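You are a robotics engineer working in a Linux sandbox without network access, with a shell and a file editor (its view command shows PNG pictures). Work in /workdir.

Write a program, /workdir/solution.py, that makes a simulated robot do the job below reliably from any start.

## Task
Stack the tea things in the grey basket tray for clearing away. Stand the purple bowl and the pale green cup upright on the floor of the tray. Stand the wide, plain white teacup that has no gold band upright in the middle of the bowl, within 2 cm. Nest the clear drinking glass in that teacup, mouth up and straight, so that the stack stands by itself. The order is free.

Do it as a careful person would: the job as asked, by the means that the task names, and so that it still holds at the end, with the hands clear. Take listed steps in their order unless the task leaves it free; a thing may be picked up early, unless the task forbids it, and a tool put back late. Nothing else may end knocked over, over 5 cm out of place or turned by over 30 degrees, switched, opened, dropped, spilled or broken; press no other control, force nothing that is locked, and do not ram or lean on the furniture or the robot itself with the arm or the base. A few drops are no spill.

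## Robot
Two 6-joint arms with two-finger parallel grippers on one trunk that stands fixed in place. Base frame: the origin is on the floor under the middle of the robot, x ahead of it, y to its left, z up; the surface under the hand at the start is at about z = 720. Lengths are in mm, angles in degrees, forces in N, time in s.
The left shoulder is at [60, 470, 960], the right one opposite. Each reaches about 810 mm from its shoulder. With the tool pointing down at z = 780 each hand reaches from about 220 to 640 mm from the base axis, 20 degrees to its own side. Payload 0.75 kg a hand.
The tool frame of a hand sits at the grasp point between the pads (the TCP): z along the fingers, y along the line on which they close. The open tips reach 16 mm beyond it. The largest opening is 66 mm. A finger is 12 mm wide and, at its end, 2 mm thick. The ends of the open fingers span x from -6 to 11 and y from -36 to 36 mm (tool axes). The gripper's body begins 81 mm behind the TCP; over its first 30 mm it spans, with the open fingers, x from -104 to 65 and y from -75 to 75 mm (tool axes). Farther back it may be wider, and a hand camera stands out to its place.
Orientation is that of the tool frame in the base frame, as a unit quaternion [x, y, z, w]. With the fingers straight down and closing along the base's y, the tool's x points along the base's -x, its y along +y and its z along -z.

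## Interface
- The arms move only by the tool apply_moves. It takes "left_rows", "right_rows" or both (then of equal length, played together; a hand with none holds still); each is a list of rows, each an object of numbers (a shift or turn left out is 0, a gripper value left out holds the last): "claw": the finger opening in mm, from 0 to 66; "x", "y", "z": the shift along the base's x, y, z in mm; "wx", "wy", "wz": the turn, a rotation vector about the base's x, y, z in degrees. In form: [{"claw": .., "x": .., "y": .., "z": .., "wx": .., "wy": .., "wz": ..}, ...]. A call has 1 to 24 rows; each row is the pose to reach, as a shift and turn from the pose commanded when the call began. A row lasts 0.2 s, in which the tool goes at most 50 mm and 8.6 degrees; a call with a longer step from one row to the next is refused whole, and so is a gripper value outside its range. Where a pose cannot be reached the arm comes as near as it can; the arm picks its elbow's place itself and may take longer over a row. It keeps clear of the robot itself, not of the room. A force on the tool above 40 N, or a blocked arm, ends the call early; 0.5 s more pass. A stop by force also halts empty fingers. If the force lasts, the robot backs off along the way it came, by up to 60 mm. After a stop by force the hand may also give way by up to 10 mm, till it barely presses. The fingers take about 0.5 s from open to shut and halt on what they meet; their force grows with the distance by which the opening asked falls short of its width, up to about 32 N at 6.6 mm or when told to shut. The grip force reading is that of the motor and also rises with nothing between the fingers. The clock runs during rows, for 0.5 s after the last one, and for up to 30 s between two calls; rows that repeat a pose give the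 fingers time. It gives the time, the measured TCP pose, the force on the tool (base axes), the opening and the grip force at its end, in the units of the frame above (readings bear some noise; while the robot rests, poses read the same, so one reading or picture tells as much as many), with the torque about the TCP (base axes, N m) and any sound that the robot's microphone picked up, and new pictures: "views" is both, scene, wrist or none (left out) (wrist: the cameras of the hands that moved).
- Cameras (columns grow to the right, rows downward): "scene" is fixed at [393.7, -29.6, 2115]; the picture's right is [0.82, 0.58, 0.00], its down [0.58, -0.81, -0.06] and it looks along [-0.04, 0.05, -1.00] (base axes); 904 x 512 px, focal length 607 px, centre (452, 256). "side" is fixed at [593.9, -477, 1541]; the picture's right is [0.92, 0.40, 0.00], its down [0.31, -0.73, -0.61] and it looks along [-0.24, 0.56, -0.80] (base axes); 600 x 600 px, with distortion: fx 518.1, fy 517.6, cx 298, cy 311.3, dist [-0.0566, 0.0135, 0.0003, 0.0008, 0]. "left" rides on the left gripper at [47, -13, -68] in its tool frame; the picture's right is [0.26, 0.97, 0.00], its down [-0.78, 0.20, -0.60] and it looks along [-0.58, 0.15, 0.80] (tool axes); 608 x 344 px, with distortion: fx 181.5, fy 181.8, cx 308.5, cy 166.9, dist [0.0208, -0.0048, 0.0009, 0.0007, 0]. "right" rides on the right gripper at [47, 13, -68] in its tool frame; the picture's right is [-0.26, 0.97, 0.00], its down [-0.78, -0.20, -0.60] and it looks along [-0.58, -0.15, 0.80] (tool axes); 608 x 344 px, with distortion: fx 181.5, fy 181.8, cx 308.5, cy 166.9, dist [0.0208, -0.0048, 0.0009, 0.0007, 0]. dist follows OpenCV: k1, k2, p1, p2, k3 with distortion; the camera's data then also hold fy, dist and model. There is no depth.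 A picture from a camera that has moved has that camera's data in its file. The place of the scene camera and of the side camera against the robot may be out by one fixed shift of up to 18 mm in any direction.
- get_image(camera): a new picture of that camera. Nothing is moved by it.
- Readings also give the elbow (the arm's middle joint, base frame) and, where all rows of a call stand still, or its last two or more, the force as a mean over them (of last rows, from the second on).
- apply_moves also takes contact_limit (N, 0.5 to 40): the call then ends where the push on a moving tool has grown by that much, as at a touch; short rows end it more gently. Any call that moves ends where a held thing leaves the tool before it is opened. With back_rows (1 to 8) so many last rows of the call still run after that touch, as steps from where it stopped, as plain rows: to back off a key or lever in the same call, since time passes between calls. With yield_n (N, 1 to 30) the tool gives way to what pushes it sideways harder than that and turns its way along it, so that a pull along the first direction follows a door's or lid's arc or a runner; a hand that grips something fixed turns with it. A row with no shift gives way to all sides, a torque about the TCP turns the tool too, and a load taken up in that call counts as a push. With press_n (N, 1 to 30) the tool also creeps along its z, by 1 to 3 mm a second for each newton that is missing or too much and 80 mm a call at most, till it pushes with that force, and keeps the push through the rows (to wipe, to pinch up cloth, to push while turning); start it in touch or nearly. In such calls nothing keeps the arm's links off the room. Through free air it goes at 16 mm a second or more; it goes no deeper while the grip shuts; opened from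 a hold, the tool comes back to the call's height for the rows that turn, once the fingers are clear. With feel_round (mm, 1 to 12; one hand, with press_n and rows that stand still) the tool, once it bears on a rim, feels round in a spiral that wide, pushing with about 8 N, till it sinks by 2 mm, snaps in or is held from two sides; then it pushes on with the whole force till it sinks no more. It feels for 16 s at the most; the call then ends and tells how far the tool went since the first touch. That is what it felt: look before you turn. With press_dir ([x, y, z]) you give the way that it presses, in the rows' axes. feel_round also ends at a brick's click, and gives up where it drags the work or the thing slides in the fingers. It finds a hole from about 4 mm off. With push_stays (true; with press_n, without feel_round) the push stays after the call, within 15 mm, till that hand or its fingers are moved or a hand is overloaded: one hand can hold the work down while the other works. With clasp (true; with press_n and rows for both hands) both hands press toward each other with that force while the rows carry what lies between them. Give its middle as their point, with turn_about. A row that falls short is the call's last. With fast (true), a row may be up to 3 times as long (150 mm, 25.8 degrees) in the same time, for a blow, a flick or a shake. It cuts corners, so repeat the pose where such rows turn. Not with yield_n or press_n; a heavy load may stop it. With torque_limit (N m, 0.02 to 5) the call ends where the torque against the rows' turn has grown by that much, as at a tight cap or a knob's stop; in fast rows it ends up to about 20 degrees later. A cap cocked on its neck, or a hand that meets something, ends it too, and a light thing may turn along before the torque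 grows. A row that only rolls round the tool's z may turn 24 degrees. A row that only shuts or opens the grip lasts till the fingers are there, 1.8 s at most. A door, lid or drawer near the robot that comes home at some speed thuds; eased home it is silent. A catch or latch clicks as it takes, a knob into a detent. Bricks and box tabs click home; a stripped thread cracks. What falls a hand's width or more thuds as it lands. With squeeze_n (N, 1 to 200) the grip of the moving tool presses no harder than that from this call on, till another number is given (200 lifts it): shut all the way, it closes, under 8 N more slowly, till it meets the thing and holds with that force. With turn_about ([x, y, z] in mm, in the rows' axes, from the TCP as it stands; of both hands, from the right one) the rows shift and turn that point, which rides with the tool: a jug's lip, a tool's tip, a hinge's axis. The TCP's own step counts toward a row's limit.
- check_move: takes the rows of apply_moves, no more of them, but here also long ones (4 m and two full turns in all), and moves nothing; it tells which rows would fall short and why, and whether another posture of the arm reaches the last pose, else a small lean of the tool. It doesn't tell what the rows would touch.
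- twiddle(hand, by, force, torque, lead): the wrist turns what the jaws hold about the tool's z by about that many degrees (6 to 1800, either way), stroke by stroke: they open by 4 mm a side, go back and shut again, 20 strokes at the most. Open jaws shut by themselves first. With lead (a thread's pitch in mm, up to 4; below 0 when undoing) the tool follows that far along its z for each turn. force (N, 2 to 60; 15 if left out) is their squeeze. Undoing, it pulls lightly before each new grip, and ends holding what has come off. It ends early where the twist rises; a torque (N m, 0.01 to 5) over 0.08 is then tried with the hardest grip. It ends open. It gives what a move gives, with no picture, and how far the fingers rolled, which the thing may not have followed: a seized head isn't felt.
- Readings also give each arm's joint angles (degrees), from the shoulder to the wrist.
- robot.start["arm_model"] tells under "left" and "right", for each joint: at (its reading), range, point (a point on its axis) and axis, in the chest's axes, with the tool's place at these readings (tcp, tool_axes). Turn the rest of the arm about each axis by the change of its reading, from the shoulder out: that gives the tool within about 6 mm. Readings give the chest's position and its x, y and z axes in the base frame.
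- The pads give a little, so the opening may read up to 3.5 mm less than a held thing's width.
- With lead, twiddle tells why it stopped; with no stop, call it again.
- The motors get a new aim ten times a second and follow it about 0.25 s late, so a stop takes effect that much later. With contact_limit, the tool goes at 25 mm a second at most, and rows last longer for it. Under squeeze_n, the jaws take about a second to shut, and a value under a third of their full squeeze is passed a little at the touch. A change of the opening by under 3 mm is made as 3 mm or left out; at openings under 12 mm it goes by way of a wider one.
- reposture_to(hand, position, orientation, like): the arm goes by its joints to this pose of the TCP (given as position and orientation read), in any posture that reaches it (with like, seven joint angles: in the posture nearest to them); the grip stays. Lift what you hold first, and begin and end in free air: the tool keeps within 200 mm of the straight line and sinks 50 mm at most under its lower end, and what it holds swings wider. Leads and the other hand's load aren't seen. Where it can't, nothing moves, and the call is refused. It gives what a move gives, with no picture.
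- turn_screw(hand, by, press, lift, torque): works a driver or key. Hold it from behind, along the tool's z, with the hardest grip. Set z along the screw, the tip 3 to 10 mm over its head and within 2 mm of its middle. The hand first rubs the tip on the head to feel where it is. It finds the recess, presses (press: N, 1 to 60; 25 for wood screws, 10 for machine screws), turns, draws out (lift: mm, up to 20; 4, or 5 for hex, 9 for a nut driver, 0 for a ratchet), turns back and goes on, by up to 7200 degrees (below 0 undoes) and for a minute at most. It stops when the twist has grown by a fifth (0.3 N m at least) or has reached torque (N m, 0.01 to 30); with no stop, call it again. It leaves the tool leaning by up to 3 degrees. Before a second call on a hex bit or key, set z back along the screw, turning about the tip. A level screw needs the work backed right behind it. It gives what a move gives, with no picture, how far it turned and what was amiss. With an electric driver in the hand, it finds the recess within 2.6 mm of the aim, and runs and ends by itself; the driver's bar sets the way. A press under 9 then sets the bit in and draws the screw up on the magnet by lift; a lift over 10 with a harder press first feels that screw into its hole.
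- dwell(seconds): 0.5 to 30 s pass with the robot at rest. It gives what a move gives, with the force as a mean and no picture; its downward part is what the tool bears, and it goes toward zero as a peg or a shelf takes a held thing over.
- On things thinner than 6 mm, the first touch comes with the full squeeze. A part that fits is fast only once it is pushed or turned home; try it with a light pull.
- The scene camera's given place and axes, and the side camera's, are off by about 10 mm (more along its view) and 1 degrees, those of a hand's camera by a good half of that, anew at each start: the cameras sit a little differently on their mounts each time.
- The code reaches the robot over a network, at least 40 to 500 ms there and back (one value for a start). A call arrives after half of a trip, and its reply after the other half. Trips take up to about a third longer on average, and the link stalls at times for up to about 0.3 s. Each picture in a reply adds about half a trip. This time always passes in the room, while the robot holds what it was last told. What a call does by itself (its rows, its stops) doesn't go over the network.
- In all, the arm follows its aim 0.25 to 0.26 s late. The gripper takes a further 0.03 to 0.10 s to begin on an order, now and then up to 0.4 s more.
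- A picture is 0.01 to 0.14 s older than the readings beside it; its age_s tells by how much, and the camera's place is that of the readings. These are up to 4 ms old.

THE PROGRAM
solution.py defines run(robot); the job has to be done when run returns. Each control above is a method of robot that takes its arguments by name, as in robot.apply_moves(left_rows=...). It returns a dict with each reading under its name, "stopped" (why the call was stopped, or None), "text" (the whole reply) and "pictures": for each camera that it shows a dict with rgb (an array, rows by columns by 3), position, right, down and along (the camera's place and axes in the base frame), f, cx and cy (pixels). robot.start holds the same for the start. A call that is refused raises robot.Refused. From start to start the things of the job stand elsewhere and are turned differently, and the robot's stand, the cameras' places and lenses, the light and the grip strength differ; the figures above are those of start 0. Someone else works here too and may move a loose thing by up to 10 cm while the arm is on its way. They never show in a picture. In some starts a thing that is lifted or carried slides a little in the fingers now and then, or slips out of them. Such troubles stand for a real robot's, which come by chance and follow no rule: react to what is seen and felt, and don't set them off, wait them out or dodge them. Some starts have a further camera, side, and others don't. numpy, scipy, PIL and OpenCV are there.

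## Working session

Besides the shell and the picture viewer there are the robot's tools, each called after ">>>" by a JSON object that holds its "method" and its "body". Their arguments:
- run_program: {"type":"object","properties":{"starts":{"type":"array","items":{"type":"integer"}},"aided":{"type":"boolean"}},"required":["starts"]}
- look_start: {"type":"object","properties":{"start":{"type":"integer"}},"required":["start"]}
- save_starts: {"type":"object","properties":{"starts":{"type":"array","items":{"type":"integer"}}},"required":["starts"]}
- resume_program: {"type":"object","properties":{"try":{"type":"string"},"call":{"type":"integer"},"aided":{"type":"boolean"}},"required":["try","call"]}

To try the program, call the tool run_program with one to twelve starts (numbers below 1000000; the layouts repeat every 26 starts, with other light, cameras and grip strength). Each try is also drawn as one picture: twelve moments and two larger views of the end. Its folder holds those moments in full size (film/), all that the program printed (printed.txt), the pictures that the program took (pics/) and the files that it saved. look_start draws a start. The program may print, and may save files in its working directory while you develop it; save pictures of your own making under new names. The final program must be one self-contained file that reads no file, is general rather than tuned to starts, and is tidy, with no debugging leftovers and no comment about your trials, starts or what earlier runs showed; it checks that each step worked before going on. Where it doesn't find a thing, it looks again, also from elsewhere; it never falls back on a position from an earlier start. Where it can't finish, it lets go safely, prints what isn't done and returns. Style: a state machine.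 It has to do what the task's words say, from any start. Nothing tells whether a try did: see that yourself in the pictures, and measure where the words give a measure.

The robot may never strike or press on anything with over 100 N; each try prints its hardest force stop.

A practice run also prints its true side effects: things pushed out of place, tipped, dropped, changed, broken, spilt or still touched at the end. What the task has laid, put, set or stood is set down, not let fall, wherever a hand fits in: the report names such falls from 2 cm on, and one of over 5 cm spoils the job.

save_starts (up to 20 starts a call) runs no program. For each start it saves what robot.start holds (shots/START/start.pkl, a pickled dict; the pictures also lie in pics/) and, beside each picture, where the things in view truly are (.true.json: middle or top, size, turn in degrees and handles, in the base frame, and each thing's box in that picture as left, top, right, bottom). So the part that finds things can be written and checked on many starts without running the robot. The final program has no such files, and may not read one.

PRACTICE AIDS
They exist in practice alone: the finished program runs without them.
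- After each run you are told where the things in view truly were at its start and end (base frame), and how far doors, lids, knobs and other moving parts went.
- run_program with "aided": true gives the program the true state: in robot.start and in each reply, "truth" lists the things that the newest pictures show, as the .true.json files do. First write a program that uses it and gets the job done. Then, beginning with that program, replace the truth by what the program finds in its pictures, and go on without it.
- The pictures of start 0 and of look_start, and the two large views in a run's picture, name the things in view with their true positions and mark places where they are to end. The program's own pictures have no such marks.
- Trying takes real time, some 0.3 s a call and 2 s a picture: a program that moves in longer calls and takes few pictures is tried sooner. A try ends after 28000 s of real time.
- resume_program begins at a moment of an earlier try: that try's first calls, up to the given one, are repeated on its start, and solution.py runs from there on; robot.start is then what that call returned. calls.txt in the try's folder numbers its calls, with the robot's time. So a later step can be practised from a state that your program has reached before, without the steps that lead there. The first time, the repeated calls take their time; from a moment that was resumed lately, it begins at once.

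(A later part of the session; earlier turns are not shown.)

```bash
cd /workdir && cat src/p5*.py src/p6*.py
```

```text
# -------------------------------------------------------------------- arms

class Arm:
    """One arm. Its poses are true ones: the readings corrected by what the pictures have shown.

    A soft joint sags under the weight that it bears and trails by its friction, so commands lead by both.
    SAG and DRAG are in degrees for each mm by which a degree of the joint lifts the tool.
    """

    SAG = np.array([0, 0.17, 0.06, 0, 0, 0])
    DRAG = np.array([0, 0.115, 0, 0, 0, 0])
    FRICTION = np.array([0.18, 0.2, 0.43, 0.13, 0.2, 0.17])
    LONGEST_CALL = 21

    def __init__(self, world, name):
        self.world, self.belief, self.name = world, world.belief, name
        start = world.reply
        chest = Pose(start["chest position"], squared(np.array(start["chest axes"]).T))
        self.chain = Chain(start["arm_model"][name], chest)
        self.rest = Pose([270, 450 * HANDS[name], 1040], DOWN)
        self.trend = np.zeros(6)

    def forget(self):
        self.belief.set(self.name + " joints", 0, [1.2, 0.8, 1, 3, 2.5, 3])
        self.belief.set(self.name + " mount", 0, [5, 5, 4, 0.5, 0.5, 0.3])
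        self.forget_play()

    def forget_play(self):
        self.belief.set(self.name + " play", 0, [1, 1, 1, 0.2, 0.2, 0.2])

    def joints(self):
        return np.array(self.world.reply[self.name + "_joint angles"])[self.chain.used]

    def opening(self):
        return self.world.reply[self.name + "_grip_width"]

    def true_pose(self, joints):
        tool, moves = self.chain.forward(joints + self.belief[self.name + " joints"])
        play = self.belief[self.name + " play"]
        return Pose(tool.p + play[:3], turn(play[3:]) @ tool.R), moves

    def pose(self):
        return self.true_pose(self.joints())[0]

    def joints_for(self, pose):
        """The readings at which the tool is truly at the pose, or None."""
        play = self.belief[self.name + " play"]
        joints = self.chain.inverse(Pose(pose.p - play[:3], turn(-play[3:]) @ pose.R))
        return None if joints is None else joints - self.belief[self.name + " joints"]

    def distance(self, points):
        """How far points lie from the shoulder, seen from above."""
        return np.linalg.norm((points - self.chain.shoulder)[..., :2], axis=-1)

    def strain(self, pose):
        """How awkward a pose is: near full stretch, folded tight or with the hand spun far."""
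        joints = self.joints_for(pose)
        low, high = self.chain.range.T
        if joints is None or joints[2] < 32 or (joints < low + 8).any() or (joints > high - 8).any():
            return np.inf
        return (max(0, 60 - joints[2], 2 * (joints[2] - 105)) / 10) ** 2 + (joints[5] / 130) ** 4

    def legs(self, pose, speed, about):
        """The joints along a move, in eased legs of one call each.

        A point that rides with the tool goes straight, unless that would stretch the arm out on the way.
        """
        now, goal = self.joints(), self.joints_for(pose)
        if goal is None:
            raise Trouble("a pose is out of the %s arm's reach" % self.name)
        here, moves = self.chain.forward(now)
        start, end = here @ Pose(about), self.chain.forward(goal)[0] @ Pose(about)
        change = Pose(end.p - start.p, end.R @ start.R.T).numbers()
        spin = (goal - now)[[0, 5]] @ moves[5, [0, 5]]
        change[5] = spin + wrap(change[5] - spin)
        length = max(np.linalg.norm(change[:3]) / speed, np.linalg.norm(change[3:]) / min(6, speed / 2.5))
        count = int(1.5 * length / self.LONGEST_CALL) + 1
        eased = np.linspace(0, 1, max(2, int(1.5 * length / count) + 1) + 1)
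        eased -= 0.5 * np.sin(2 * np.pi * eased) / (2 * np.pi)
        shares = np.concatenate([(leg + eased) / count for leg in range(count)])
        steps = [Pose.of(change * share) for share in shares]
        way = [Pose(start.p + step.p, step.R @ start.R) @ Pose(-about) for step in steps]
        track = self.chain.follow(now, way)
        if track[:, 2].min() < min(now[2], goal[2], 38) - 4 or np.abs(track[-1] - goal).max() > 3:
            track = now + np.outer(shares, goal - now)
        return np.split(track, count)

    def command(self, joints):
        """The pose to command for the arm to stand at these readings, given each joint's last way."""
        lift = self.chain.forward(joints)[1][2]
        lead = self.SAG * lift + self.trend * (self.FRICTION + self.DRAG * np.abs(lift))
        return self.chain.forward(joints + lead)[0]

    def move(self, pose, speed=30, claw=None, about=np.zeros(3)):
        """Go to a pose at about speed mm a row. Gives why the arm was stopped, or None."""
        for track in self.legs(pose, speed, about):
            start, steps = self.command(self.joints()), []
            moving = np.ptp(track, axis=0) > 0.12
            for row, joints in enumerate(track):
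                ahead = track[min(row + 3, len(track) - 1)] - joints
                wanted = np.where(moving & (np.abs(ahead) > 0.02), np.sign(ahead), self.trend)
                self.trend += np.clip(wanted - self.trend, -0.7, 0.7) if row else wanted - self.trend
                steps.append(start.error_to(self.command(joints)))
            stopped = self.play(steps + steps[-1:], claw)
            if stopped:
                return stopped
        return None

    def play(self, steps, claw=None):
        rows = [dict(zip(("x", "y", "z", "wx", "wy", "wz"), map(float, step))) for step in steps]
        if claw is not None:
            rows = [dict(row, claw=float(claw)) for row in rows]
        reply = self.world.robot.apply_moves(**{self.name + "_rows": rows})
        self.world.reply = self.world.robot.dwell(seconds=0.5) if reply["stopped"] else reply
        return reply["stopped"]

    def go(self, pose, speed=30, within=np.inf, **options):
        """Move through free air, then take up what the soft joints have left undone."""
        for _ in range(3):
            stopped = self.move(pose, speed, **options)
            if stopped:
                raise Trouble("the %s arm was stopped: %s" % (self.name, stopped))
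            if self.miss(pose) < within:
                break

    def miss(self, pose):
        return np.linalg.norm(self.pose().error_to(pose) * [1, 1, 0.5, 1.5, 1.5, 0.5])

    def grip(self, claw):
        self.play([np.zeros(6)] * 3, claw)

    def withdraw(self, pose, speed):
        """Go to a pose, or as near to it as the arm gets without stretching out."""
        way = self.chain.shoulder - pose.out(self.chain.wrist)
        self.go(pose.shifted(unit(way) * max(0, np.linalg.norm(way) - 0.97 * self.chain.reach)), speed)

    def back_off(self, distance):
        self.withdraw(self.pose() @ Pose(-UP * distance), 8)

    def rise(self):
        if self.pose().p[2] < CLEAR_Z - 10:
            self.withdraw(self.pose().at_height(CLEAR_Z), 20)

    def parked(self):
        return np.linalg.norm(self.pose().p - self.rest.p) < 60

    def park(self):
        if not self.parked():
            self.rise()
            self.go(self.rest)

    def lookout(self, point, height, spin=0, pitch=0):
        """A pose from which the hand's camera has a point in clear view from that far above."""
        way = bearing(point - self.chain.shoulder)
        axes = turn(UP * (way + spin * HANDS[self.name])) @ turn([0, pitch, 0]) @ DOWN
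        gaze = axes @ [-0.33, 0, 0.94]
        pose = Pose(point + gaze * height / gaze[2] - axes @ HAND_CAMERA, axes)
        shifts = [heading(way) * distance for distance in np.arange(-200, 201, 20)]
        return min((pose.shifted(shift) for shift in shifts),
                   key=lambda option: self.strain(option) + (np.linalg.norm(option.p - pose.p) / 30) ** 2)


# ------------------------------------------------------------------- world

STANDING = np.array([0.3, 0.3, 0.3, 0.1, 0.1, 0.3])
STAND_CORNER = np.array([175.0, 850.0])
REACH = 690.0


def fallen(pose):
    return pose.tilt() > 25


def doubt_of(pose):
    """How far a pose that a search has given may be out."""
    return [6, 6, 5, 10, 10, 0] if fallen(pose) else [3, 3, 0, 0, 0, 1.5]


class World:
    """Where the cameras, the hands and the things are, kept up to date from pictures.

    homes: where each thing stood when it was first taken up. mistaken: where things were sought in vain.
    """

    def __init__(self, robot):
        self.robot, self.reply, self.belief = robot, robot.start, Belief()
        self.fixed = [name for name in ("scene", "side") if name in robot.start["pictures"]]
        self.arms = {name: Arm(self, name) for name in HANDS}
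        self.known, self.grey, self.homes, self.mistaken = set(), {}, {}, []
        self.forget()

    def forget(self):
        self.known.clear()
        self.grey.clear()
        for name in self.fixed:
            self.belief.set(name, 0, [10, 10, 14, 0.8, 0.8, 0.8])
        for name in SHAPES:
            self.belief.set(name, 0, STANDING)
        for arm in self.arms.values():
            arm.forget()

    def pose(self, name):
        return Pose.of(self.belief[name])

    def put(self, name, pose, sigma=0):
        self.belief.set(name, pose.numbers(), np.maximum(STANDING, sigma))
        self.known.add(name)

    def loosen(self, name, distance):
        self.belief.loosen(name, np.array([1, 1, 0, 0, 0, 0.2]) * distance)

    def others(self, *names):
        return [(SHAPES[other], self.pose(other)) for other in sorted(self.known - set(names))]

    def inside(self, point, name):
        shape = SHAPES[name]
        return name in self.known and shape.spread(self.pose(name).into(point)) < shape.radius

    def view(self, camera):
        picture = self.robot.get_image(camera=camera)["pictures"][camera]
        if camera not in self.arms:
            view = View(camera, picture)
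            view.place(self.belief)
            return view
        self.arms[camera].forget_play()
        view = HandView(self.arms[camera], picture)
        view.place(self.belief)
        view.hide_fingers(5)
        return view

    def edges(self, view, name):
        """A thing's outline; over the pale tray a pale cup may be lighter or darker than its ground."""
        shape, pose = SHAPES[name], self.pose(name)
        channel = "clear" if shape.handle and self.inside(pose.p, "tray") else shape.channel
        return outline(view, channel, shape, pose, self.others(name))

    def refine(self, views, names, camera_free=True):
        """Fit the named things, and with them the cameras, to pictures. Gives a Sighting for each pair."""
        def models():
            parts = {}
            for view, name in product(views, names):
                camera, pose, edges = view.place(self.belief), self.pose(name), self.edges(view, name)
                flow = -edges.flow(view.pose.p) @ camera * camera_free
                telling = [1, 1, 1, 1, 1, SHAPES[name].core.any()]
                flow[..., self.belief.slot[name]] = edges.flow(pose.p) @ pose.rates() * telling
                parts[view, name] = edges, flow
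            return parts

        return fit(self.belief, models)

    def observe(self, view, names):
        """Refine, leaving out each thing that does not lie on the edges. Gives the things confirmed."""
        names = [name for name in names if name in self.known]
        while names:
            saved = self.belief.save()
            sightings = self.refine([view], names)
            margins = {name: sighting.support - SHAPES[name].least_support
                       for (_, name), sighting in sightings.items() if sighting.count}
            if min(margins.values(), default=0) >= 0:
                return {name for name in names if sightings[view, name].good(0)}
            self.belief.restore(saved)
            view.place(self.belief)
            names.remove(min(margins, key=margins.get))
        return set()

    def fit_fingers(self, view):
        """Find the hand camera's mount from where it sees its own open fingers."""
        def models():
            camera, parts = view.place(self.belief), {}
            mount = self.belief.slot[view.name + " mount"]
            for side in (-1, 1):
                corners = view.finger_points(FINGER_TIP[::side], side)
                edges = Edges(view, "dark", corners[:-1], corners[1:])
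                flow = np.zeros((len(edges.points), 2, len(self.belief.mean)))
                flow[..., mount] = -edges.flow(view.pose.p) @ camera[:, mount]
                parts[side] = edges, flow
            return parts

        saved = self.belief.save()
        view.hidden[:] = 0
        found = all(sighting.good(0.35) for sighting in fit(self.belief, models, noise=3).values())
        if not found:
            self.belief.restore(saved)
        view.place(self.belief)
        view.hide_fingers(5)
        return found

    def fit_held(self, view, name, held):
        """A thing's pose in the tool frame: the last known one, unless the picture shows that it has slid."""
        best = view.tool @ held
        self.put(name, best)
        support = max(0.4, Sighting(self.edges(view, name)).support)
        slips = np.kron(np.eye(2), view.tool.R) * [3, 1, 4, 2, 6, 4]
        for slide in (0, 8, 16, 24):
            wanted = support + 0.06 + slide / 150
            if wanted < 1:
                pose = view.tool @ held.shifted(UP * slide)
                self.put(name, pose)
                self.belief.loosen(name, np.linalg.solve(pose.rates(), lever_arm(pose.p - view.tool.p) @ slips))
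                sighting = self.refine([view], [name], camera_free=False)[view, name]
                if sighting.good(wanted):
                    best, support = self.pose(name), sighting.support
        self.put(name, best)
        return view.tool.inverse() @ best

    def note_grey(self, view):
        """Take the tray's floor as this camera's grey."""
        floor = np.vstack([SHAPES["tray"].ring(-inset, 3) for inset in (10, 40, 70)])
        colours = view.colours(self.pose("tray").out(floor))
        if len(colours) > 50:
            self.grey.setdefault(view.name, np.median(colours[len(colours) // 2:], 0))

    def mismatch(self, name, pose, views):
        """How far the colours at a place are from those of the named thing."""
        shape, features = SHAPES[name], []
        mouth, surround = (np.vstack([shape.ring(shape.radius * share, shape.height, 40) for share in shares])
                           for shares in (np.linspace(0.6, 0.97, 6), (1.3, 1.6)))
        for view in views:
            within, without = view.colours(pose.out(mouth)), view.colours(pose.out(surround))
            within = within[within.max(1) < np.log(250)]
            if view.name in self.grey and len(within) > 80 and len(without) > 20:
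                colour = np.median(within[len(within) // 2:], 0)
                red, green, blue = colour - self.grey[view.name]
                features.append([colour.mean() - np.median(without.mean(1)),
                                 green - (red + blue) / 2, blue - green])
        if shape.looks is None or not features:
            return 0.0
        feature = np.median(features, 0)
        return np.abs(feature - np.clip(feature, *np.transpose(shape.looks))) @ [0.8, 8, 2]

    def misgiving(self, name, pose, views):
        """What speaks against a thing's being at a place: its colours, and having been sought there in vain."""
        in_vain = sum(np.linalg.norm(pose.p - place) < 15 for place in self.mistaken)
        return self.mismatch(name, pose, views) + 0.1 * in_vain

    def rest(self, name, pose):
        """A pose found by its rim, stood on whatever is under it; None if another thing is there."""
        shape, z = SHAPES[name], TABLE_Z
        for other, place in self.others(name):
            if shape.core.any() or shape.radius > other.radius + other.core[0] + 5:
                continue
            spread = other.spread(place.into(pose.p))
            if other.seat and spread < other.radius - 0.8 * shape.rings[-1, 0]:
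                z = max(z, place.p[2] + other.seat)
            elif spread < other.radius + 0.6 * shape.radius:
                return None
        return pose.at_height(z)

    def try_guess(self, name, guess, views):
        """Fit a thing from a guess and keep nothing of it; gives how well it is borne out, and its pose."""
        saved, known = self.belief.save(), set(self.known)
        self.put(name, guess, doubt_of(guess))
        views = [view for view in views if view.overlooks(guess.p)]
        sightings = self.refine(views, [name]).values()
        pose, self.known = self.pose(name), known
        self.belief.restore(saved)
        for view in views:
            view.place(self.belief)
        weights = np.minimum([sighting.count for sighting in sightings], 50)
        support = weights @ [sighting.support for sighting in sightings] / (weights.sum() + 3)
        return support - self.misgiving(name, pose, views), pose

    def guesses(self, name, views):
        """Where a thing may be: upright anywhere within reach, or, once handled, as last seen or fallen."""
        shape, ranked = SHAPES[name], []
        for score, pose in scan(views, shape, 10):
            pose = self.rest(name, pose)
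            if pose is not None and min(arm.distance(pose.p) for arm in self.arms.values()) < REACH:
                ranked.append((score - self.misgiving(name, pose, views), pose))
        ranked.sort(key=lambda entry: -entry[0])
        yield from (pose for score, pose in ranked[:3] if score > 0.2)
        if name in self.homes:
            last = self.pose(name)
            if self.rest(name, last) is not None and last.p[2] < self.rest(name, last).p[2] + 8:
                yield last
            yield from (pose for _, pose in scan_fallen(views, shape, last.p, 5))

    def locate(self, name, views):
        """Search pictures for a thing. Where it is not found, all stays as it was."""
        shape, best = SHAPES[name], None
        wanted = shape.least_support + 0.05
        for guess in self.guesses(name, views):
            support, pose = self.try_guess(name, guess, views)
            if support > wanted:
                wanted, best = support, pose
            if wanted > shape.least_support + 0.3:
                break
        if best is not None:
            self.put(name, with_handle(views, shape, best) if shape.handle else best, doubt_of(best))
        return best is not None

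    def room(self, points, *skipped):
        """The least gap between points and the table, the robot's stand or any vessel but the skipped ones."""
        gaps = [shape.gap(pose.into(points)) for shape, pose in self.others(*skipped)]
        return min(gaps + [points[:, 2].min() - TABLE_Z, (points[:, ::2] - STAND_CORNER).max(1).min()])
```

```bash
cd /workdir && cat src/p7*.py src/p8*.py
```

```text
# ---------------------------------------------------------------- planning

BASES = {"bowl": "tray", "cup": "tray", "teacup": "bowl", "glass": "teacup"}
CLAW_TO_TAKE = {"bowl": 40, "cup": 28, "teacup": 30, "glass": 30}
CLAW_TO_LEAVE = {"bowl": 32, "cup": 24, "teacup": 20, "glass": 30}
OFF_CENTRE = {"teacup": 16, "glass": 9}
ANGLES = range(0, 360, 15)


def in_place(world, name):
    """Whether a thing stands upright where the task wants it."""
    base = BASES[name]
    if not {name, base} <= world.known:
        return False
    pose = world.pose(name)
    foot = world.pose(base).into(pose.p)
    if pose.tilt() > 6 or abs(foot[2] - SHAPES[base].seat) > 6:
        return False
    if base != "tray":
        return np.linalg.norm(foot[:2]) < OFF_CENTRE[name]
    return world.inside(pose.p, "tray") and not (name == "cup" and world.inside(pose.p, "bowl"))


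def ready(world, base):
    """Whether things may be stood in a base."""
    return base in world.known and (base == "tray" or in_place(world, base) and ready(world, BASES[base]))


def tightness(gap, wanted=12):
    return np.where(gap < 0.5, np.inf, 14 * np.maximum(0, 1 - gap / wanted) ** 2)


def tray_spots(world):
    """The places, in the tray's frame, where bowl and cup have the most room within easy reach.

    Both arms have to reach the bowl; the cup needs only the arm that is nearest to it.
    """
    tray, frame, arms = SHAPES["tray"], world.pose("tray"), list(world.arms.values())
    grid = np.array(list(product(range(-84, 85, 6), range(-126, 127, 6), [tray.seat])), float)
    spots, costs = {}, {}
    for name, scale in (("bowl", 55), ("cup", 72)):
        if name == "cup" and name in world.known:
            arms = [min(arms, key=lambda arm: arm.distance(world.pose("cup").p))]
        reach = np.max([arm.distance(frame.out(grid)) for arm in arms], 0)
        walls = tray.core + tray.rings[-1, 0] - 2 - np.abs(grid[:, :2]) - SHAPES[name].radius_at(30)
        spots[name], costs[name] = grid, (np.maximum(0, reach - 500) / scale) ** 4 + tightness(walls, 28).sum(1)
        if in_place(world, name):
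            spots[name], costs[name] = frame.into(world.pose(name).p)[None], np.zeros(1)
    gaps = cdist(spots["bowl"], spots["cup"]) - SHAPES["bowl"].radius - SHAPES["cup"].radius
    total = costs["bowl"][:, None] + costs["cup"] + tightness(gaps, 32)
    bowl, cup = np.unravel_index(np.argmin(total), total.shape)
    return {"bowl": spots["bowl"][bowl], "cup": spots["cup"][cup]}


def spot_for(world, name, base):
    """Where a thing's foot belongs, in its base's frame; without a base, that is where it first stood."""
    if base is None:
        return world.homes[name]
    return tray_spots(world)[name] if base == "tray" else UP * SHAPES[base].seat


def goal_pose(world, base, spot, yaw):
    """Where a thing is to stand; in the bowl it goes a little off the middle, to give its handle room."""
    foot = spot if base is None else world.pose(base).out(spot)
    return Pose(foot - heading(yaw) * (6.0 if base == "bowl" else 0.0), turn(UP * yaw))


def above(tool):
    """The pose from which the hand comes down to a thing."""
    return tool.at_height(max(CLEAR_Z + 10, tool.p[2] + 90))


def hand_cost(world, arm, name, tool, claw):
    """What speaks against a pose of the hand at a thing, and against the way down to it."""
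    strain = 0.0
    for pose in (above(tool), tool @ Pose(-UP * 65), tool):
        strain += arm.strain(pose) / 3
        if strain == np.inf:
            return strain
    hand = tool.out(hand_points(claw))
    return strain + tightness(min(world.room(hand - tool.R[:, 2] * back, name) for back in (0, 25)))


def plan_placing(world, arm, name, goals, grip):
    """The cost and the yaw of the best of the goals for a thing that is held by this grip."""
    start, options = arm.joints_for(world.pose(name) @ grip), []
    for yaw, goal in goals.items():
        cost = hand_cost(world, arm, name, goal @ grip, CLAW_TO_LEAVE[name])
        if cost < np.inf and SHAPES[name].handle and not world.inside(goal.p, "bowl"):
            cost += tightness(world.room(goal.out(SHAPES[name].handle_points), name) - 5)
        if cost < np.inf and start is not None:
            cost += abs(arm.joints_for(goal @ grip)[5] - start[5]) / 100
        options.append((cost, yaw))
    return min(options)


def plan_taking(world, name, goals):
    """The arm and the grip with which a thing is best taken up and set down at one of the goals."""
    shape, pose, claw = SHAPES[name], world.pose(name), CLAW_TO_TAKE[name]
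    least, best = np.inf, None
    for pitch, arm, flip in product((0, -18, 18, -32, 32, -45, 45), world.arms.values(), (-1, 1)):
        extra = (pitch / 13) ** 2 + arm.distance(pose.p) / 100
        if extra >= least:
            continue
        grips = [shape.grip(azimuth, flip, pitch) for azimuth in ANGLES]
        costs = [extra + hand_cost(world, arm, name, pose @ grip, claw)
                 + tightness(shape.gap(grip.out(hand_points(claw)), wall=False), 20) for grip in grips]
        for index in np.argsort(costs)[:6:2]:
            if costs[index] < least:
                total = costs[index] + plan_placing(world, arm, name, goals, grips[index])[0]
                if total < least:
                    least, best = total, (arm, grips[index])
    if best is None:
        raise Trouble("no grip on the %s will do" % shape.label)
    return best


def carry_height(world, name, start, end):
    """How high a thing's foot has to be to pass over all that is near the straight way."""
    way, sweep = between(start, end, 20), max(SHAPES[name].radius, SHAPES[name].handle) + 25
    tops = [pose.p[2] + shape.height for shape, pose in world.others(name)
            if shape.spread(pose.into(way)).min() < max(shape.radius, shape.handle) + sweep]
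    return max(tops + [TABLE_Z + 50]) + 22


# ------------------------------------------------------- the state machine

class Job:
    """Each state is a method that does one step, checks it and gives the next state.

    name is the thing in work and base what it is being taken to, or None for its place on the table.
    held is its pose in the tool frame for as long as it is in the fingers.
    """

    ATTEMPTS = 7
    TROUBLES = 30
    LOOKOUTS = ((340, 0, 0), (230, -35, 10), (260, 110, 25), (280, 55, 10), (300, -60, 20), (250, 0, -10))
    CLOSE_LOOKOUTS = ((280, 45, 15), (280, -45, -5))

    def __init__(self, robot):
        self.robot, self.world = robot, World(robot)
        self.attempts, self.setbacks, self.views = dict.fromkeys(BASES, 0), 0, []
        self.name = self.base = self.arm = self.grip = self.held = self.spot = self.yaw = None
        self.calibrated = False

    def run(self):
        state, troubles = self.survey, 0
        while state is not None:
            try:
                state = state()
            except (Trouble, self.robot.Refused) as trouble:
                print("%s: %s" % (state.__name__, trouble))
                troubles += 1
                if troubles < self.TROUBLES or self.held is not None:
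                    state = self.recover
                else:
                    state = None if state == self.give_up else self.give_up
        for name, base in BASES.items():
            if not (in_place(self.world, name) and ready(self.world, base)):
                print("Not done: the %s does not stand in the %s." % (SHAPES[name].label, SHAPES[base].label))

    # Looking

    def standing(self):
        return [name for name in SHAPES if self.held is None or name != self.name]

    def look(self):
        """A picture from the working hand; gives the standing things that it confirms."""
        world = self.world
        view = world.view(self.arm.name)
        self.views = [view]
        if self.held is not None:
            world.put(self.name, view.tool @ self.held)
        seen = world.observe(view, [name for name in self.standing()
                                    if np.linalg.norm((world.pose(name).p - view.tool.p)[:2]) < 330])
        if self.held is not None:
            self.held = world.fit_held(view, self.name, self.held)
        return seen

    def look_at(self, name):
        self.world.loosen(name, 3)
        if name not in self.look():
            self.world.mistaken.append(self.world.pose(name).p)
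            self.world.known.discard(name)
            raise Trouble("the %s is not where it was" % SHAPES[name].label)

    def look_from(self, arm, point, *place):
        arm.go(arm.lookout(point, *place), claw=52)
        return self.world.view(arm.name)

    def overview(self):
        """Confirm the standing things in the fixed cameras, and search for those that are not there."""
        world, seen = self.world, set()
        for camera in world.fixed:
            view = world.view(camera)
            confirmed = world.observe(view, self.standing())
            if "tray" in confirmed:
                world.note_grey(view)
            self.views.append(view)
            seen |= confirmed
        for view in self.views:
            view.place(world.belief)
        placed = {name for name in BASES if in_place(world, name)}
        for name in self.standing():
            if name not in seen and (name not in placed or BASES[name] not in placed | seen):
                world.locate(name, self.views)
                placed.discard(name)
        self.views = []

    def hunt(self, name):
        """Look for a thing from the hands, all over the table."""
        for (x, y), arm in product(((400, 260), (400, 0), (560, 200), (330, 420)), self.world.arms.values()):
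            view = self.look_from(arm, np.array([x, y * HANDS[arm.name], TABLE_Z]), 360, 0, 15)
            self.world.observe(view, SHAPES)
            arm.park()
            if self.world.locate(name, [view]):
                return True
        return False

    # Holding

    def gripping(self):
        return 1.0 < self.arm.opening() < 9.0

    def hanging(self):
        return self.arm.pose() @ self.held

    def goal(self):
        return goal_pose(self.world, self.base, self.spot, self.yaw)

    def goals(self):
        """Pick the spot for the thing; gives its pose there for each yaw."""
        self.spot = spot_for(self.world, self.name, self.base)
        return {yaw: goal_pose(self.world, self.base, self.spot, yaw) for yaw in ANGLES}

    def bring(self, pose, speed, within=np.inf):
        """Move the held thing to a pose."""
        self.arm.go(pose @ self.held.inverse(), speed, within, about=self.held.p)
        if not self.gripping():
            raise Trouble("the %s has left the fingers" % SHAPES[self.name].label)

    def bring_over(self):
        """Settle on a goal, and carry the held thing to above it, upright and clear of all else."""
        cost, self.yaw = plan_placing(self.world, self.arm, self.name, self.goals(), self.held.inverse())
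        if cost == np.inf:
            raise Trouble("there is no way to set the %s down" % SHAPES[self.name].label)
        start, goal = self.hanging().upright(), self.goal()
        middle = (start.p + goal.p) / 2
        first, second = (carry_height(self.world, self.name, end, middle) for end in (start.p, goal.p))
        if start.p[2] < first - 5:
            self.bring(start.at_height(first), 14)
        spins = [self.arm.joints_for(pose @ self.held.inverse()) for pose in (start, goal)]
        if first != second and all(joints is not None for joints in spins):
            halfway = self.arm.true_pose(np.mean(spins, 0))[0] @ self.held
            self.bring(Pose(middle, halfway.upright().R).at_height(max(first, second)), 18)
            first = second
        self.bring(goal.at_height(max(first, second)), 18)

    def bears(self, pose):
        """Ease the held thing down to a pose; whether it has come to bear on something before."""
        stopped = self.arm.move(pose @ self.held.inverse(), 4)
        return bool(stopped) or self.hanging().p[2] > pose.p[2] + 3

    # States

    def survey(self):
        """Clear the view and find the tray."""
        world = self.world
        world.forget()
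        for arm in world.arms.values():
            arm.park()
        if not any(world.locate("tray", [world.view(camera)]) for camera in world.fixed) and not self.hunt("tray"):
            return None
        world.loosen("tray", 20)
        return self.calibrate

    def calibrate(self):
        """Look at the tray from each hand in several postures, to learn how its readings are out."""
        world, self.views = self.world, []
        for arm in world.arms.values():
            views = []
            for place in self.LOOKOUTS:
                if len(views) < 4:
                    view = self.look_from(arm, world.pose("tray").p, *place)
                    world.fit_fingers(view)
                    if world.observe(view, ["tray"]):
                        world.note_grey(view)
                        views.append(view)
            arm.park()
            if len(views) < 3:
                raise Trouble("the %s hand's camera does not make out the tray" % arm.name)
            self.views += views
        self.calibrated = True
        return self.choose

    def choose(self):
        """See how all stands, and pick the next thing whose base is ready."""
        world = self.world
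        for arm in world.arms.values():
            arm.park()
        self.overview()
        for name, base in BASES.items():
            if in_place(world, name) or self.attempts[name] >= self.ATTEMPTS:
                continue
            if base == "tray" or ready(world, base):
                self.name, self.base, self.setbacks = name, base, 0
                self.attempts[name] += 1
                return self.approach if {name, base} <= world.known else self.seek
        return None

    def seek(self):
        """Look from elsewhere for a thing that the fixed cameras do not show."""
        missing = self.name if self.base in self.world.known else self.base
        if not self.hunt(missing):
            self.attempts[self.name] += 3
            raise Trouble("the %s is nowhere to be seen" % SHAPES[missing].label)
        return self.approach if self.name in self.world.known else self.choose

    def approach(self):
        """Bring the open fingers to the thing's rim. One that has fallen is first stood up on the table."""
        world, name = self.world, self.name
        if fallen(world.pose(name)):
            self.base = None
        self.arm, self.grip = plan_taking(world, name, self.goals())
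        self.arm.go(above(world.pose(name) @ self.grip), claw=CLAW_TO_TAKE[name])
        self.look_at(name)
        for back in (65, 38):
            self.arm.go(world.pose(name) @ self.grip @ Pose(-UP * back), 20, within=4)
            self.look_at(name)
        return self.take

    def take(self):
        world, name, arm = self.world, self.name, self.arm
        arm.go(world.pose(name) @ self.grip, 8)
        self.look_at(name)
        world.homes.setdefault(name, world.pose(name).p)
        if arm.miss(world.pose(name) @ self.grip) > 2.5:
            arm.go(world.pose(name) @ self.grip, 8, within=2.5)
        arm.grip(0)
        self.held = self.grip.inverse()
        if not self.gripping():
            raise Trouble("the fingers have missed the %s" % SHAPES[name].label)
        return self.lift

    def lift(self):
        self.bring(self.hanging().shifted(UP * 25), 7)
        self.look()
        return self.carry

    def carry(self):
        self.bring_over()
        if self.base is not None:
            self.look_at(self.base)
        return self.lower

    def lower(self):
        for height in (SHAPES[self.base or "tray"].height + 8, 35, 12):
            self.bring(self.goal().shifted(UP * height), 10, within=2.5)
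            self.look()
        if self.arm.miss(self.goal().shifted(UP * 12) @ self.held.inverse()) > 3:
            self.bring(self.goal().shifted(UP * 12), 8, within=2.5)
        return self.set_down

    def set_down(self):
        goal, label = self.goal(), SHAPES[self.name].label
        if not any(self.bears(goal.shifted(-UP * depth)) for depth in (5, 10, 15, 20)):
            raise Trouble("nothing bears the %s" % label)
        if not self.gripping():
            raise Trouble("the %s has left the fingers" % label)
        if self.hanging().p[2] > goal.p[2] + 7:
            raise Trouble("the %s rests on something" % label)
        return self.release

    def release(self):
        pose = self.hanging().upright().at_height(self.goal().p[2])
        self.arm.grip(CLAW_TO_LEAVE[self.name])
        if self.gripping():
            raise Trouble("the fingers have not opened")
        self.held = None
        self.world.put(self.name, pose, [2, 2, 1.5, 3, 3, 0] if self.base == "teacup" else [3, 3, 1, 0.5, 0.5, 0])
        self.arm.back_off(45)
        return self.check

    def check(self):
        self.look_at(self.name)
        if self.base is None:
            self.world.known.discard(self.name)
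        elif not in_place(self.world, self.name):
            raise Trouble("the %s does not stand as it should" % SHAPES[self.name].label)
        return self.choose

    def recover(self):
        """After a failed step, try on with a thing that is still held; else get the hand clear."""
        if not self.calibrated:
            return self.survey
        if self.held is not None and self.gripping():
            self.setbacks += 1
            return self.regroup if self.setbacks < 5 else self.let_down
        if self.held is not None:
            self.held = None
            self.world.known.discard(self.name)
        if self.arm is None or self.arm.parked():
            return self.choose
        self.arm.back_off(45)
        return self.choose if self.name in self.world.known else self.retrace

    def retrace(self):
        """Look closely round where a thing was last seen: it may have been moved, or have fallen."""
        world, self.views = self.world, []
        point = world.pose(self.name).at_height(TABLE_Z).p
        self.arm.rise()
        for place in self.CLOSE_LOOKOUTS:
            self.views.append(self.look_from(self.arm, point, *place))
            world.observe(self.views[-1], SHAPES)
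        return self.choose

    def regroup(self):
        """Stand back with the held thing and find its base again; failing that, put the thing back."""
        base, self.base = self.base, None
        self.look()
        self.bring_over()
        self.look()
        self.overview()
        if self.setbacks < 3 and ready(self.world, base):
            self.base = base
        return self.carry

    def let_down(self):
        """The last resort: lower the held thing where it is till it bears, and let go."""
        here = self.hanging()
        try:
            any(self.bears(here.at_height(z)) for z in np.arange(here.p[2] - 7, TABLE_Z - 20, -7))
        finally:
            self.held = None
            self.world.known.discard(self.name)
        self.arm.grip(CLAW_TO_LEAVE[self.name])
        return self.recover

    def give_up(self):
        for arm in self.world.arms.values():
            arm.park()
        return None


def run(robot):
    Job(robot).run()
```

```bash
cd /workdir && cat devtools.py mk.py snap.py st.py sl.py ed.py e7.py; ls runs
```

```text
# ---- dev
import pickle, time
np.set_printoptions(precision=1, suppress=True, linewidth=200)
TRACE=[]; OVER=[]; REC=[None]
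def tr(*a): TRACE.append('%3d '%(len(REC[0].log)-1)+' '.join(str(x) for x in a))
class Rec:
    def __init__(s, robot):
        s.r=robot; s.start=robot.start; s.Refused=robot.Refused; s.log=[('start',{},robot.start)]; s.truth={}; s.note(robot.start); REC[0]=s
    def note(s,r):
        for o in r.get('truth') or []:
            k={'purple plastic bowl':'bowl','teacup':'teacup','gold-banded cup':'cup','drinking glass':'glass','grey basket tray':'tray'}.get(o['name'])
            if k and 'centre' in o and not (k=='cup' and o['centre'][0]>680): s.truth[k]=o
    def __getattr__(s,name):
        f=getattr(s.r,name)
        def call(**kw):
            try: r=f(**kw)
            except s.Refused as e: s.log.append((name,kw,str(e))); raise
            s.log.append((name,kw,{k:v for k,v in r.items() if k!='arm_model'})); s.note(r); return r
        return call
    def t(s,k):
        o=s.truth.get(k)
        if not o: return ''
        p=np.r_[o['centre'][:2],o['foot_top_z'][0]]-{'teacup':12.5,'cup':14.5}.get(k,0)*heading(o['yaw'])
        return 'TRUE %s tilt %s yaw %s'%(p,o['tilt'],o['yaw'])
def hook(cls,name,after):
    f=getattr(cls,name)
    def g(s,*a,**k):
        r=f(s,*a,**k); after(s,r,*a,**k); return r
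    g.__name__=name; setattr(cls,name,g)
def on_move(s,r,pose,speed=32,*a,**k):
    tr('  move',s.name,pose.p,'v',speed,'err',pose.error_to(s.pose()),'F',np.array(s.world.reply[s.name+'_wrist_force']),'w',s.opening(),'elb %.0f j6 %.0f'%(s.joints()[2],s.joints()[5]),('STOP '+r) if r else '')
hook(Arm,'move',on_move)
_fit=fit
def fit(belief,models,**k):
    r=_fit(belief,models,**k); m=models()
    if m:
        v=next(iter(m.values()))[0].view; pts=[]
        for n,(e,_) in m.items():
            if e.view is not v: continue
            o,st=e.find(3); pts.append(np.c_[e.pixels,(np.abs(o)<1.3)&(st>3)])
        OVER.append((v.index,v.name,np.vstack(pts).astype(np.float32)))
        tr('  fit#%d'%(len(OVER)-1),v.name,' '.join('%s %d/%.2f'%(n[1] if isinstance(n,tuple) else n,x.count,x.support) for n,x in r.items()))
    return r
SNAPS=[]; JOB=[None]; STATE=['']
def on_view(s,r,camera):
    r.index=len(REC[0].log)-1; j=JOB[0]
    SNAPS.append(dict(i=r.index,camera=camera,state=STATE[0],name=j.name,mean=s.belief.mean.copy(),cov=s.belief.cov.copy(),slot=dict(s.belief.slot),known=set(s.known),
        grey=dict(s.grey),homes=dict(s.homes),held=None if j.held is None else (j.held.p,j.held.R),grip=None if j.grip is None else (j.grip.p,j.grip.R),truth=dict(REC[0].truth)))
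hook(World,'view',on_view)
hook(World,'locate',lambda s,r,name,views: tr(' locate',name,len(views),r,s.belief[name],REC[0].t(name)))
hook(World,'try_guess',lambda s,r,name,guess,views: tr('  guess',name,guess.numbers(),'-> %.2f'%r[0],r[1].numbers()))
hook(World,'fit_held',lambda s,r,view,name,held: tr(' held',name,None if r is None else (held.inverse()@r).numbers(),s.belief[name],REC[0].t(name)))
hook(Job,'look_at',lambda s,r,name: tr(' at',name,s.world.belief[name],REC[0].t(name)))
def state(name):
    f=getattr(Job,name)
    def g(s):
        STATE[0]=name; tr('==',name,s.name,'cpu %.0f'%time.process_time())
        try: r=f(s)
        except Exception as e: tr('!! TROUBLE',name,e); raise
        if name=='approach': tr(' grip',s.arm.name,s.grip.p,'pitch %.0f'%(np.arcsin(s.grip.R[2,0])/RAD))
        if name=='calibrate': tr([(s.world.belief[h+' joints'],s.world.belief[h+' mount']) for h in HANDS])
        if name in('release','take','set_down'): tr(' w',s.arm.opening(),REC[0].t(s.name))
        return r
    g.__name__=name; setattr(Job,name,g)
for n in 'survey calibrate choose approach take lift carry lower set_down release check recover retrace seek regroup let_down give_up'.split():
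    if hasattr(Job,n): state(n)
def run(robot):
    robot=Rec(robot)
    JOB[0]=Job(robot)
    try: JOB[0].run()
    finally:
        open('trace.txt','w').write('\n'.join(TRACE)+'\n'); pickle.dump(SNAPS,open('snaps.pkl','wb')); pickle.dump(OVER,open('over.pkl','wb')); pickle.dump(robot.log,open('log.pkl','wb'))
import sys,glob
src=''.join(open(f).read() for f in sorted(glob.glob('/workdir/src/p*.py')))
extra=''.join(open(f).read() for f in sys.argv[1:])
open('/workdir/lib.py','w').write(src)
open('/workdir/solution.py','w').write(src+extra)
import pickle,glob,numpy as np,cv2
import lib as S
from lib import *
from mont import mont
np.set_printoptions(precision=1,suppress=True,linewidth=200,formatter={'float':lambda x:'%5.1f'%x})
class R:
    def __init__(s,log): s.log=log; s.start=log[0][2]
    def get_image(s,camera): return s.log[s.i][2]
def snaps(pat,pick=lambda s:True):
    for d in sorted(glob.glob('/workdir/runs/%s*'%pat)):
        log=pickle.load(open(d+'/log.pkl','rb')); r=R(log); w=World(r)
        for s in pickle.load(open(d+'/snaps.pkl','rb')):
            if not pick(s): continue
            for k,sl in s['slot'].items(): assert w.belief.slot[k]==sl,k
            w.belief.restore((s['mean'],s['cov'])); w.known=set(s['known']); w.grey=dict(s['grey']); w.homes=dict(s.get('homes',{})); r.i=s['i']
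            w.reply=[l[2] for l in log[:s['i']+1] if isinstance(l[2],dict) and 'left_joint angles' in l[2]][-1]
            s['run']=d.split('/')[-1]; s['rgb']=log[s['i']][2]['pictures'][s['camera']]['rgb']
            for k in ('held','grip'):
                if s[k] is not None: s[k]=Pose(*s[k])
            yield s,w,w.view(s['camera'])
def truepose(s,k):
    o=s['truth'][k]; return Pose(np.r_[o['centre'][:2],o['foot_top_z'][0]]-{'teacup':12.5,'cup':14.5}.get(k,0)*heading(o['yaw']),turn(UP*o['yaw']))
def draw(s,sets,sc=2,crop=None):
    im=((s['rgb'][...,::-1]/255.)**.7*255).astype(np.uint8); im=cv2.resize(im,None,fx=sc,fy=sc,interpolation=cv2.INTER_CUBIC)
    for px,c in sets:
        for u,v in px: cv2.circle(im,(int((u+.5)*sc),int((v+.5)*sc)),1,c,-1)
    if crop is not None:
        u,v,w,h=crop; im=cv2.getRectSubPix(im,(int(w*sc),int(h*sc)),(float(u*sc),float(v*sc)))
    return im
"""short report of runs: troubles, motion errors, final truth"""
import sys,glob,re,pickle,numpy as np
def nums(s): return np.array([float(x) for x in s.split()])
for d in sorted(glob.glob('/workdir/runs/%s*'%sys.argv[1]),key=lambda d:(d.split('/')[-1][:3],int(d.split('start')[-1]))):
    T=open(d+'/trace.txt').read().split('\n')
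    E=np.array([nums(re.search(r'err \[(.*?)\]',l).group(1)) for l in T if ' move ' in l and ' v 4 ' not in l])
    elb=min(float(re.search(r'elb (\S+)',l).group(1)) for l in T if ' move ' in l)
    F=max(np.linalg.norm(nums(re.search(r' F \[(.*?)\]',l).group(1))) for l in T if ' move ' in l)
    print('#####',d.split('/')[-1],'calls',T[-2][:4],'rms',np.sqrt((E**2).mean(0)).round(1)[:3],'z %.0f..%.0f'%(E[:,2].min(),E[:,2].max()),'elb',elb,'F %.0f'%F,'pitch',[l.split()[-1] for l in T if ' grip ' in l and 'pitch' in l])
    name=None
    for k,l in enumerate(T):
        if '==' in l: st,name=l.split()[2:4]
        if '!!' in l or re.search(r'locate \w+ \d+ False',l) or 'STOP' in l: print('  ',l[:220])
        if re.search(r'\d  held ',l) and st!='lift':
            c=nums(re.search(r'\[(.*?)\]',l).group(1))
            if np.abs(c).max()>2.5: print('  ',st,l[:170])
    if len(sys.argv)>2:
        for l in T:
            if '==' in l: st,name=l.split()[2:4]
            if st=='check' and ' at ' in l: print('  ',l[:170])
"""true height of the held thing under the hand, call by call"""
import sys,glob,pickle,numpy as np,re
N={'purple plastic bowl':'bowl','teacup':'teacup','gold-banded cup':'cup','drinking glass':'glass'}
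for d in sorted(glob.glob('/workdir/runs/%s*'%sys.argv[1])):
    L=pickle.load(open(d+'/log.pkl','rb')); T=open(d+'/trace.txt').read().split('\n')
    ev=[(int(l.split()[0]),l.split()[2],l.split()[3]) for l in T if ' == ' in l]
    for k,(i,st,name) in enumerate(ev):
        if st!='lift': continue
        j=next(e[0] for e in ev[k:] if e[1] in('set_down','recover')); out=[]; base=None
        for n,kw,r in L[i:j+1]:
            if n!='apply_moves' or isinstance(r,str): continue
            h='left' if 'left_rows' in kw else 'right'
            o=[o for o in r.get('truth') or [] if N.get(o['name'])==name and 'centre' in o and o['centre'][0]<680]
            if not o: out.append(None); continue
            dz=r[h+'_position'][2]-o[0]['centre'][2]; base=dz if base is None else base
            out.append((dz-base,o[0]['tilt'],r[h+'_grip_width']))
        v=[x for x in out if x]
        if v and (max(abs(x[0]) for x in v)>float(sys.argv[2]) or max(x[1] for x in v)>4): print(d[-11:],name,' '.join('%.0f/%d/%.1f'%x if x else '-' for x in out))
def edit(p,*pairs):
    s=open(p).read()
    for a,b in pairs:
        if isinstance(a,tuple):
            i=s.index(a[0]); j=s.index(a[1],i) if a[1] else len(s); s=s[:i]+b+s[j:]
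        else:
            assert s.count(a)==1,(p,a,s.count(a)); s=s.replace(a,b)
    open(p,'w').write(s)
# planner check over a range of tray places
from shot import *
import time
d,T=shot(1)
class R: start=d
for tray in [(376,-15,-94),(413,-83,82),(440,0,-90),(448,-22,-79),(467,-19,-91),(490,20,-80),(505,0,-100),(500,-80,-90),(460,50,-90)]:
    w=World(R)
    for k in SHAPES: w.put(k,T[k])
    w.put('tray',Pose([*tray[:2],720],turn(UP*tray[2]))); out=[]
    for name in BASES:
        t=time.process_time(); spot=spot_for(w,name)
        try: arm,grip=plan_taking(w,name,spot)
        except Trouble as e: out.append('%s FAIL'%name); break
        c,yaw=plan_placing(w,arm,name,spot,grip); g=goal_pose(w,name,spot,yaw)
        out.append('%s %s%s p%d c%.1f e%.0f/%.0f %.0fs'%(name,arm.name[0],spot[:2].astype(int) if BASES[name]=='tray' else '',round(np.arcsin(grip.R[2,0])/RAD),c,arm.joints_for(g@grip)[2],arm.joints_for(above(g@grip))[2],time.process_time()-t))
        w.put(name,g)
    print(tray,' | '.join(out))
002_start1
003_start0
003_start3
003_start4
003_start5
003_start7
004_start1
005_start1
006_start1
006_start2
007_start1
007_start2
007_start3
010_start0
011_start0
012_start1
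012_start2
012_start3
012_start4
012_start5
012_start6
013_start1
013_start3
013_start5
013_start6
013_start7
013_start8
014_start26
014_start27
014_start28
014_start29
014_start30
014_start31
014_start32
014_start33
014_start34
014_start35
014_start36
014_start37
015_start38
015_start52
015_start53
015_start54
015_start55
015_start56
015_start57
015_start58
015_start59
015_start60
015_start61
015_start62
016_start3
016_start38
016_start52
016_start56
016_start59
016_start60
rep
```

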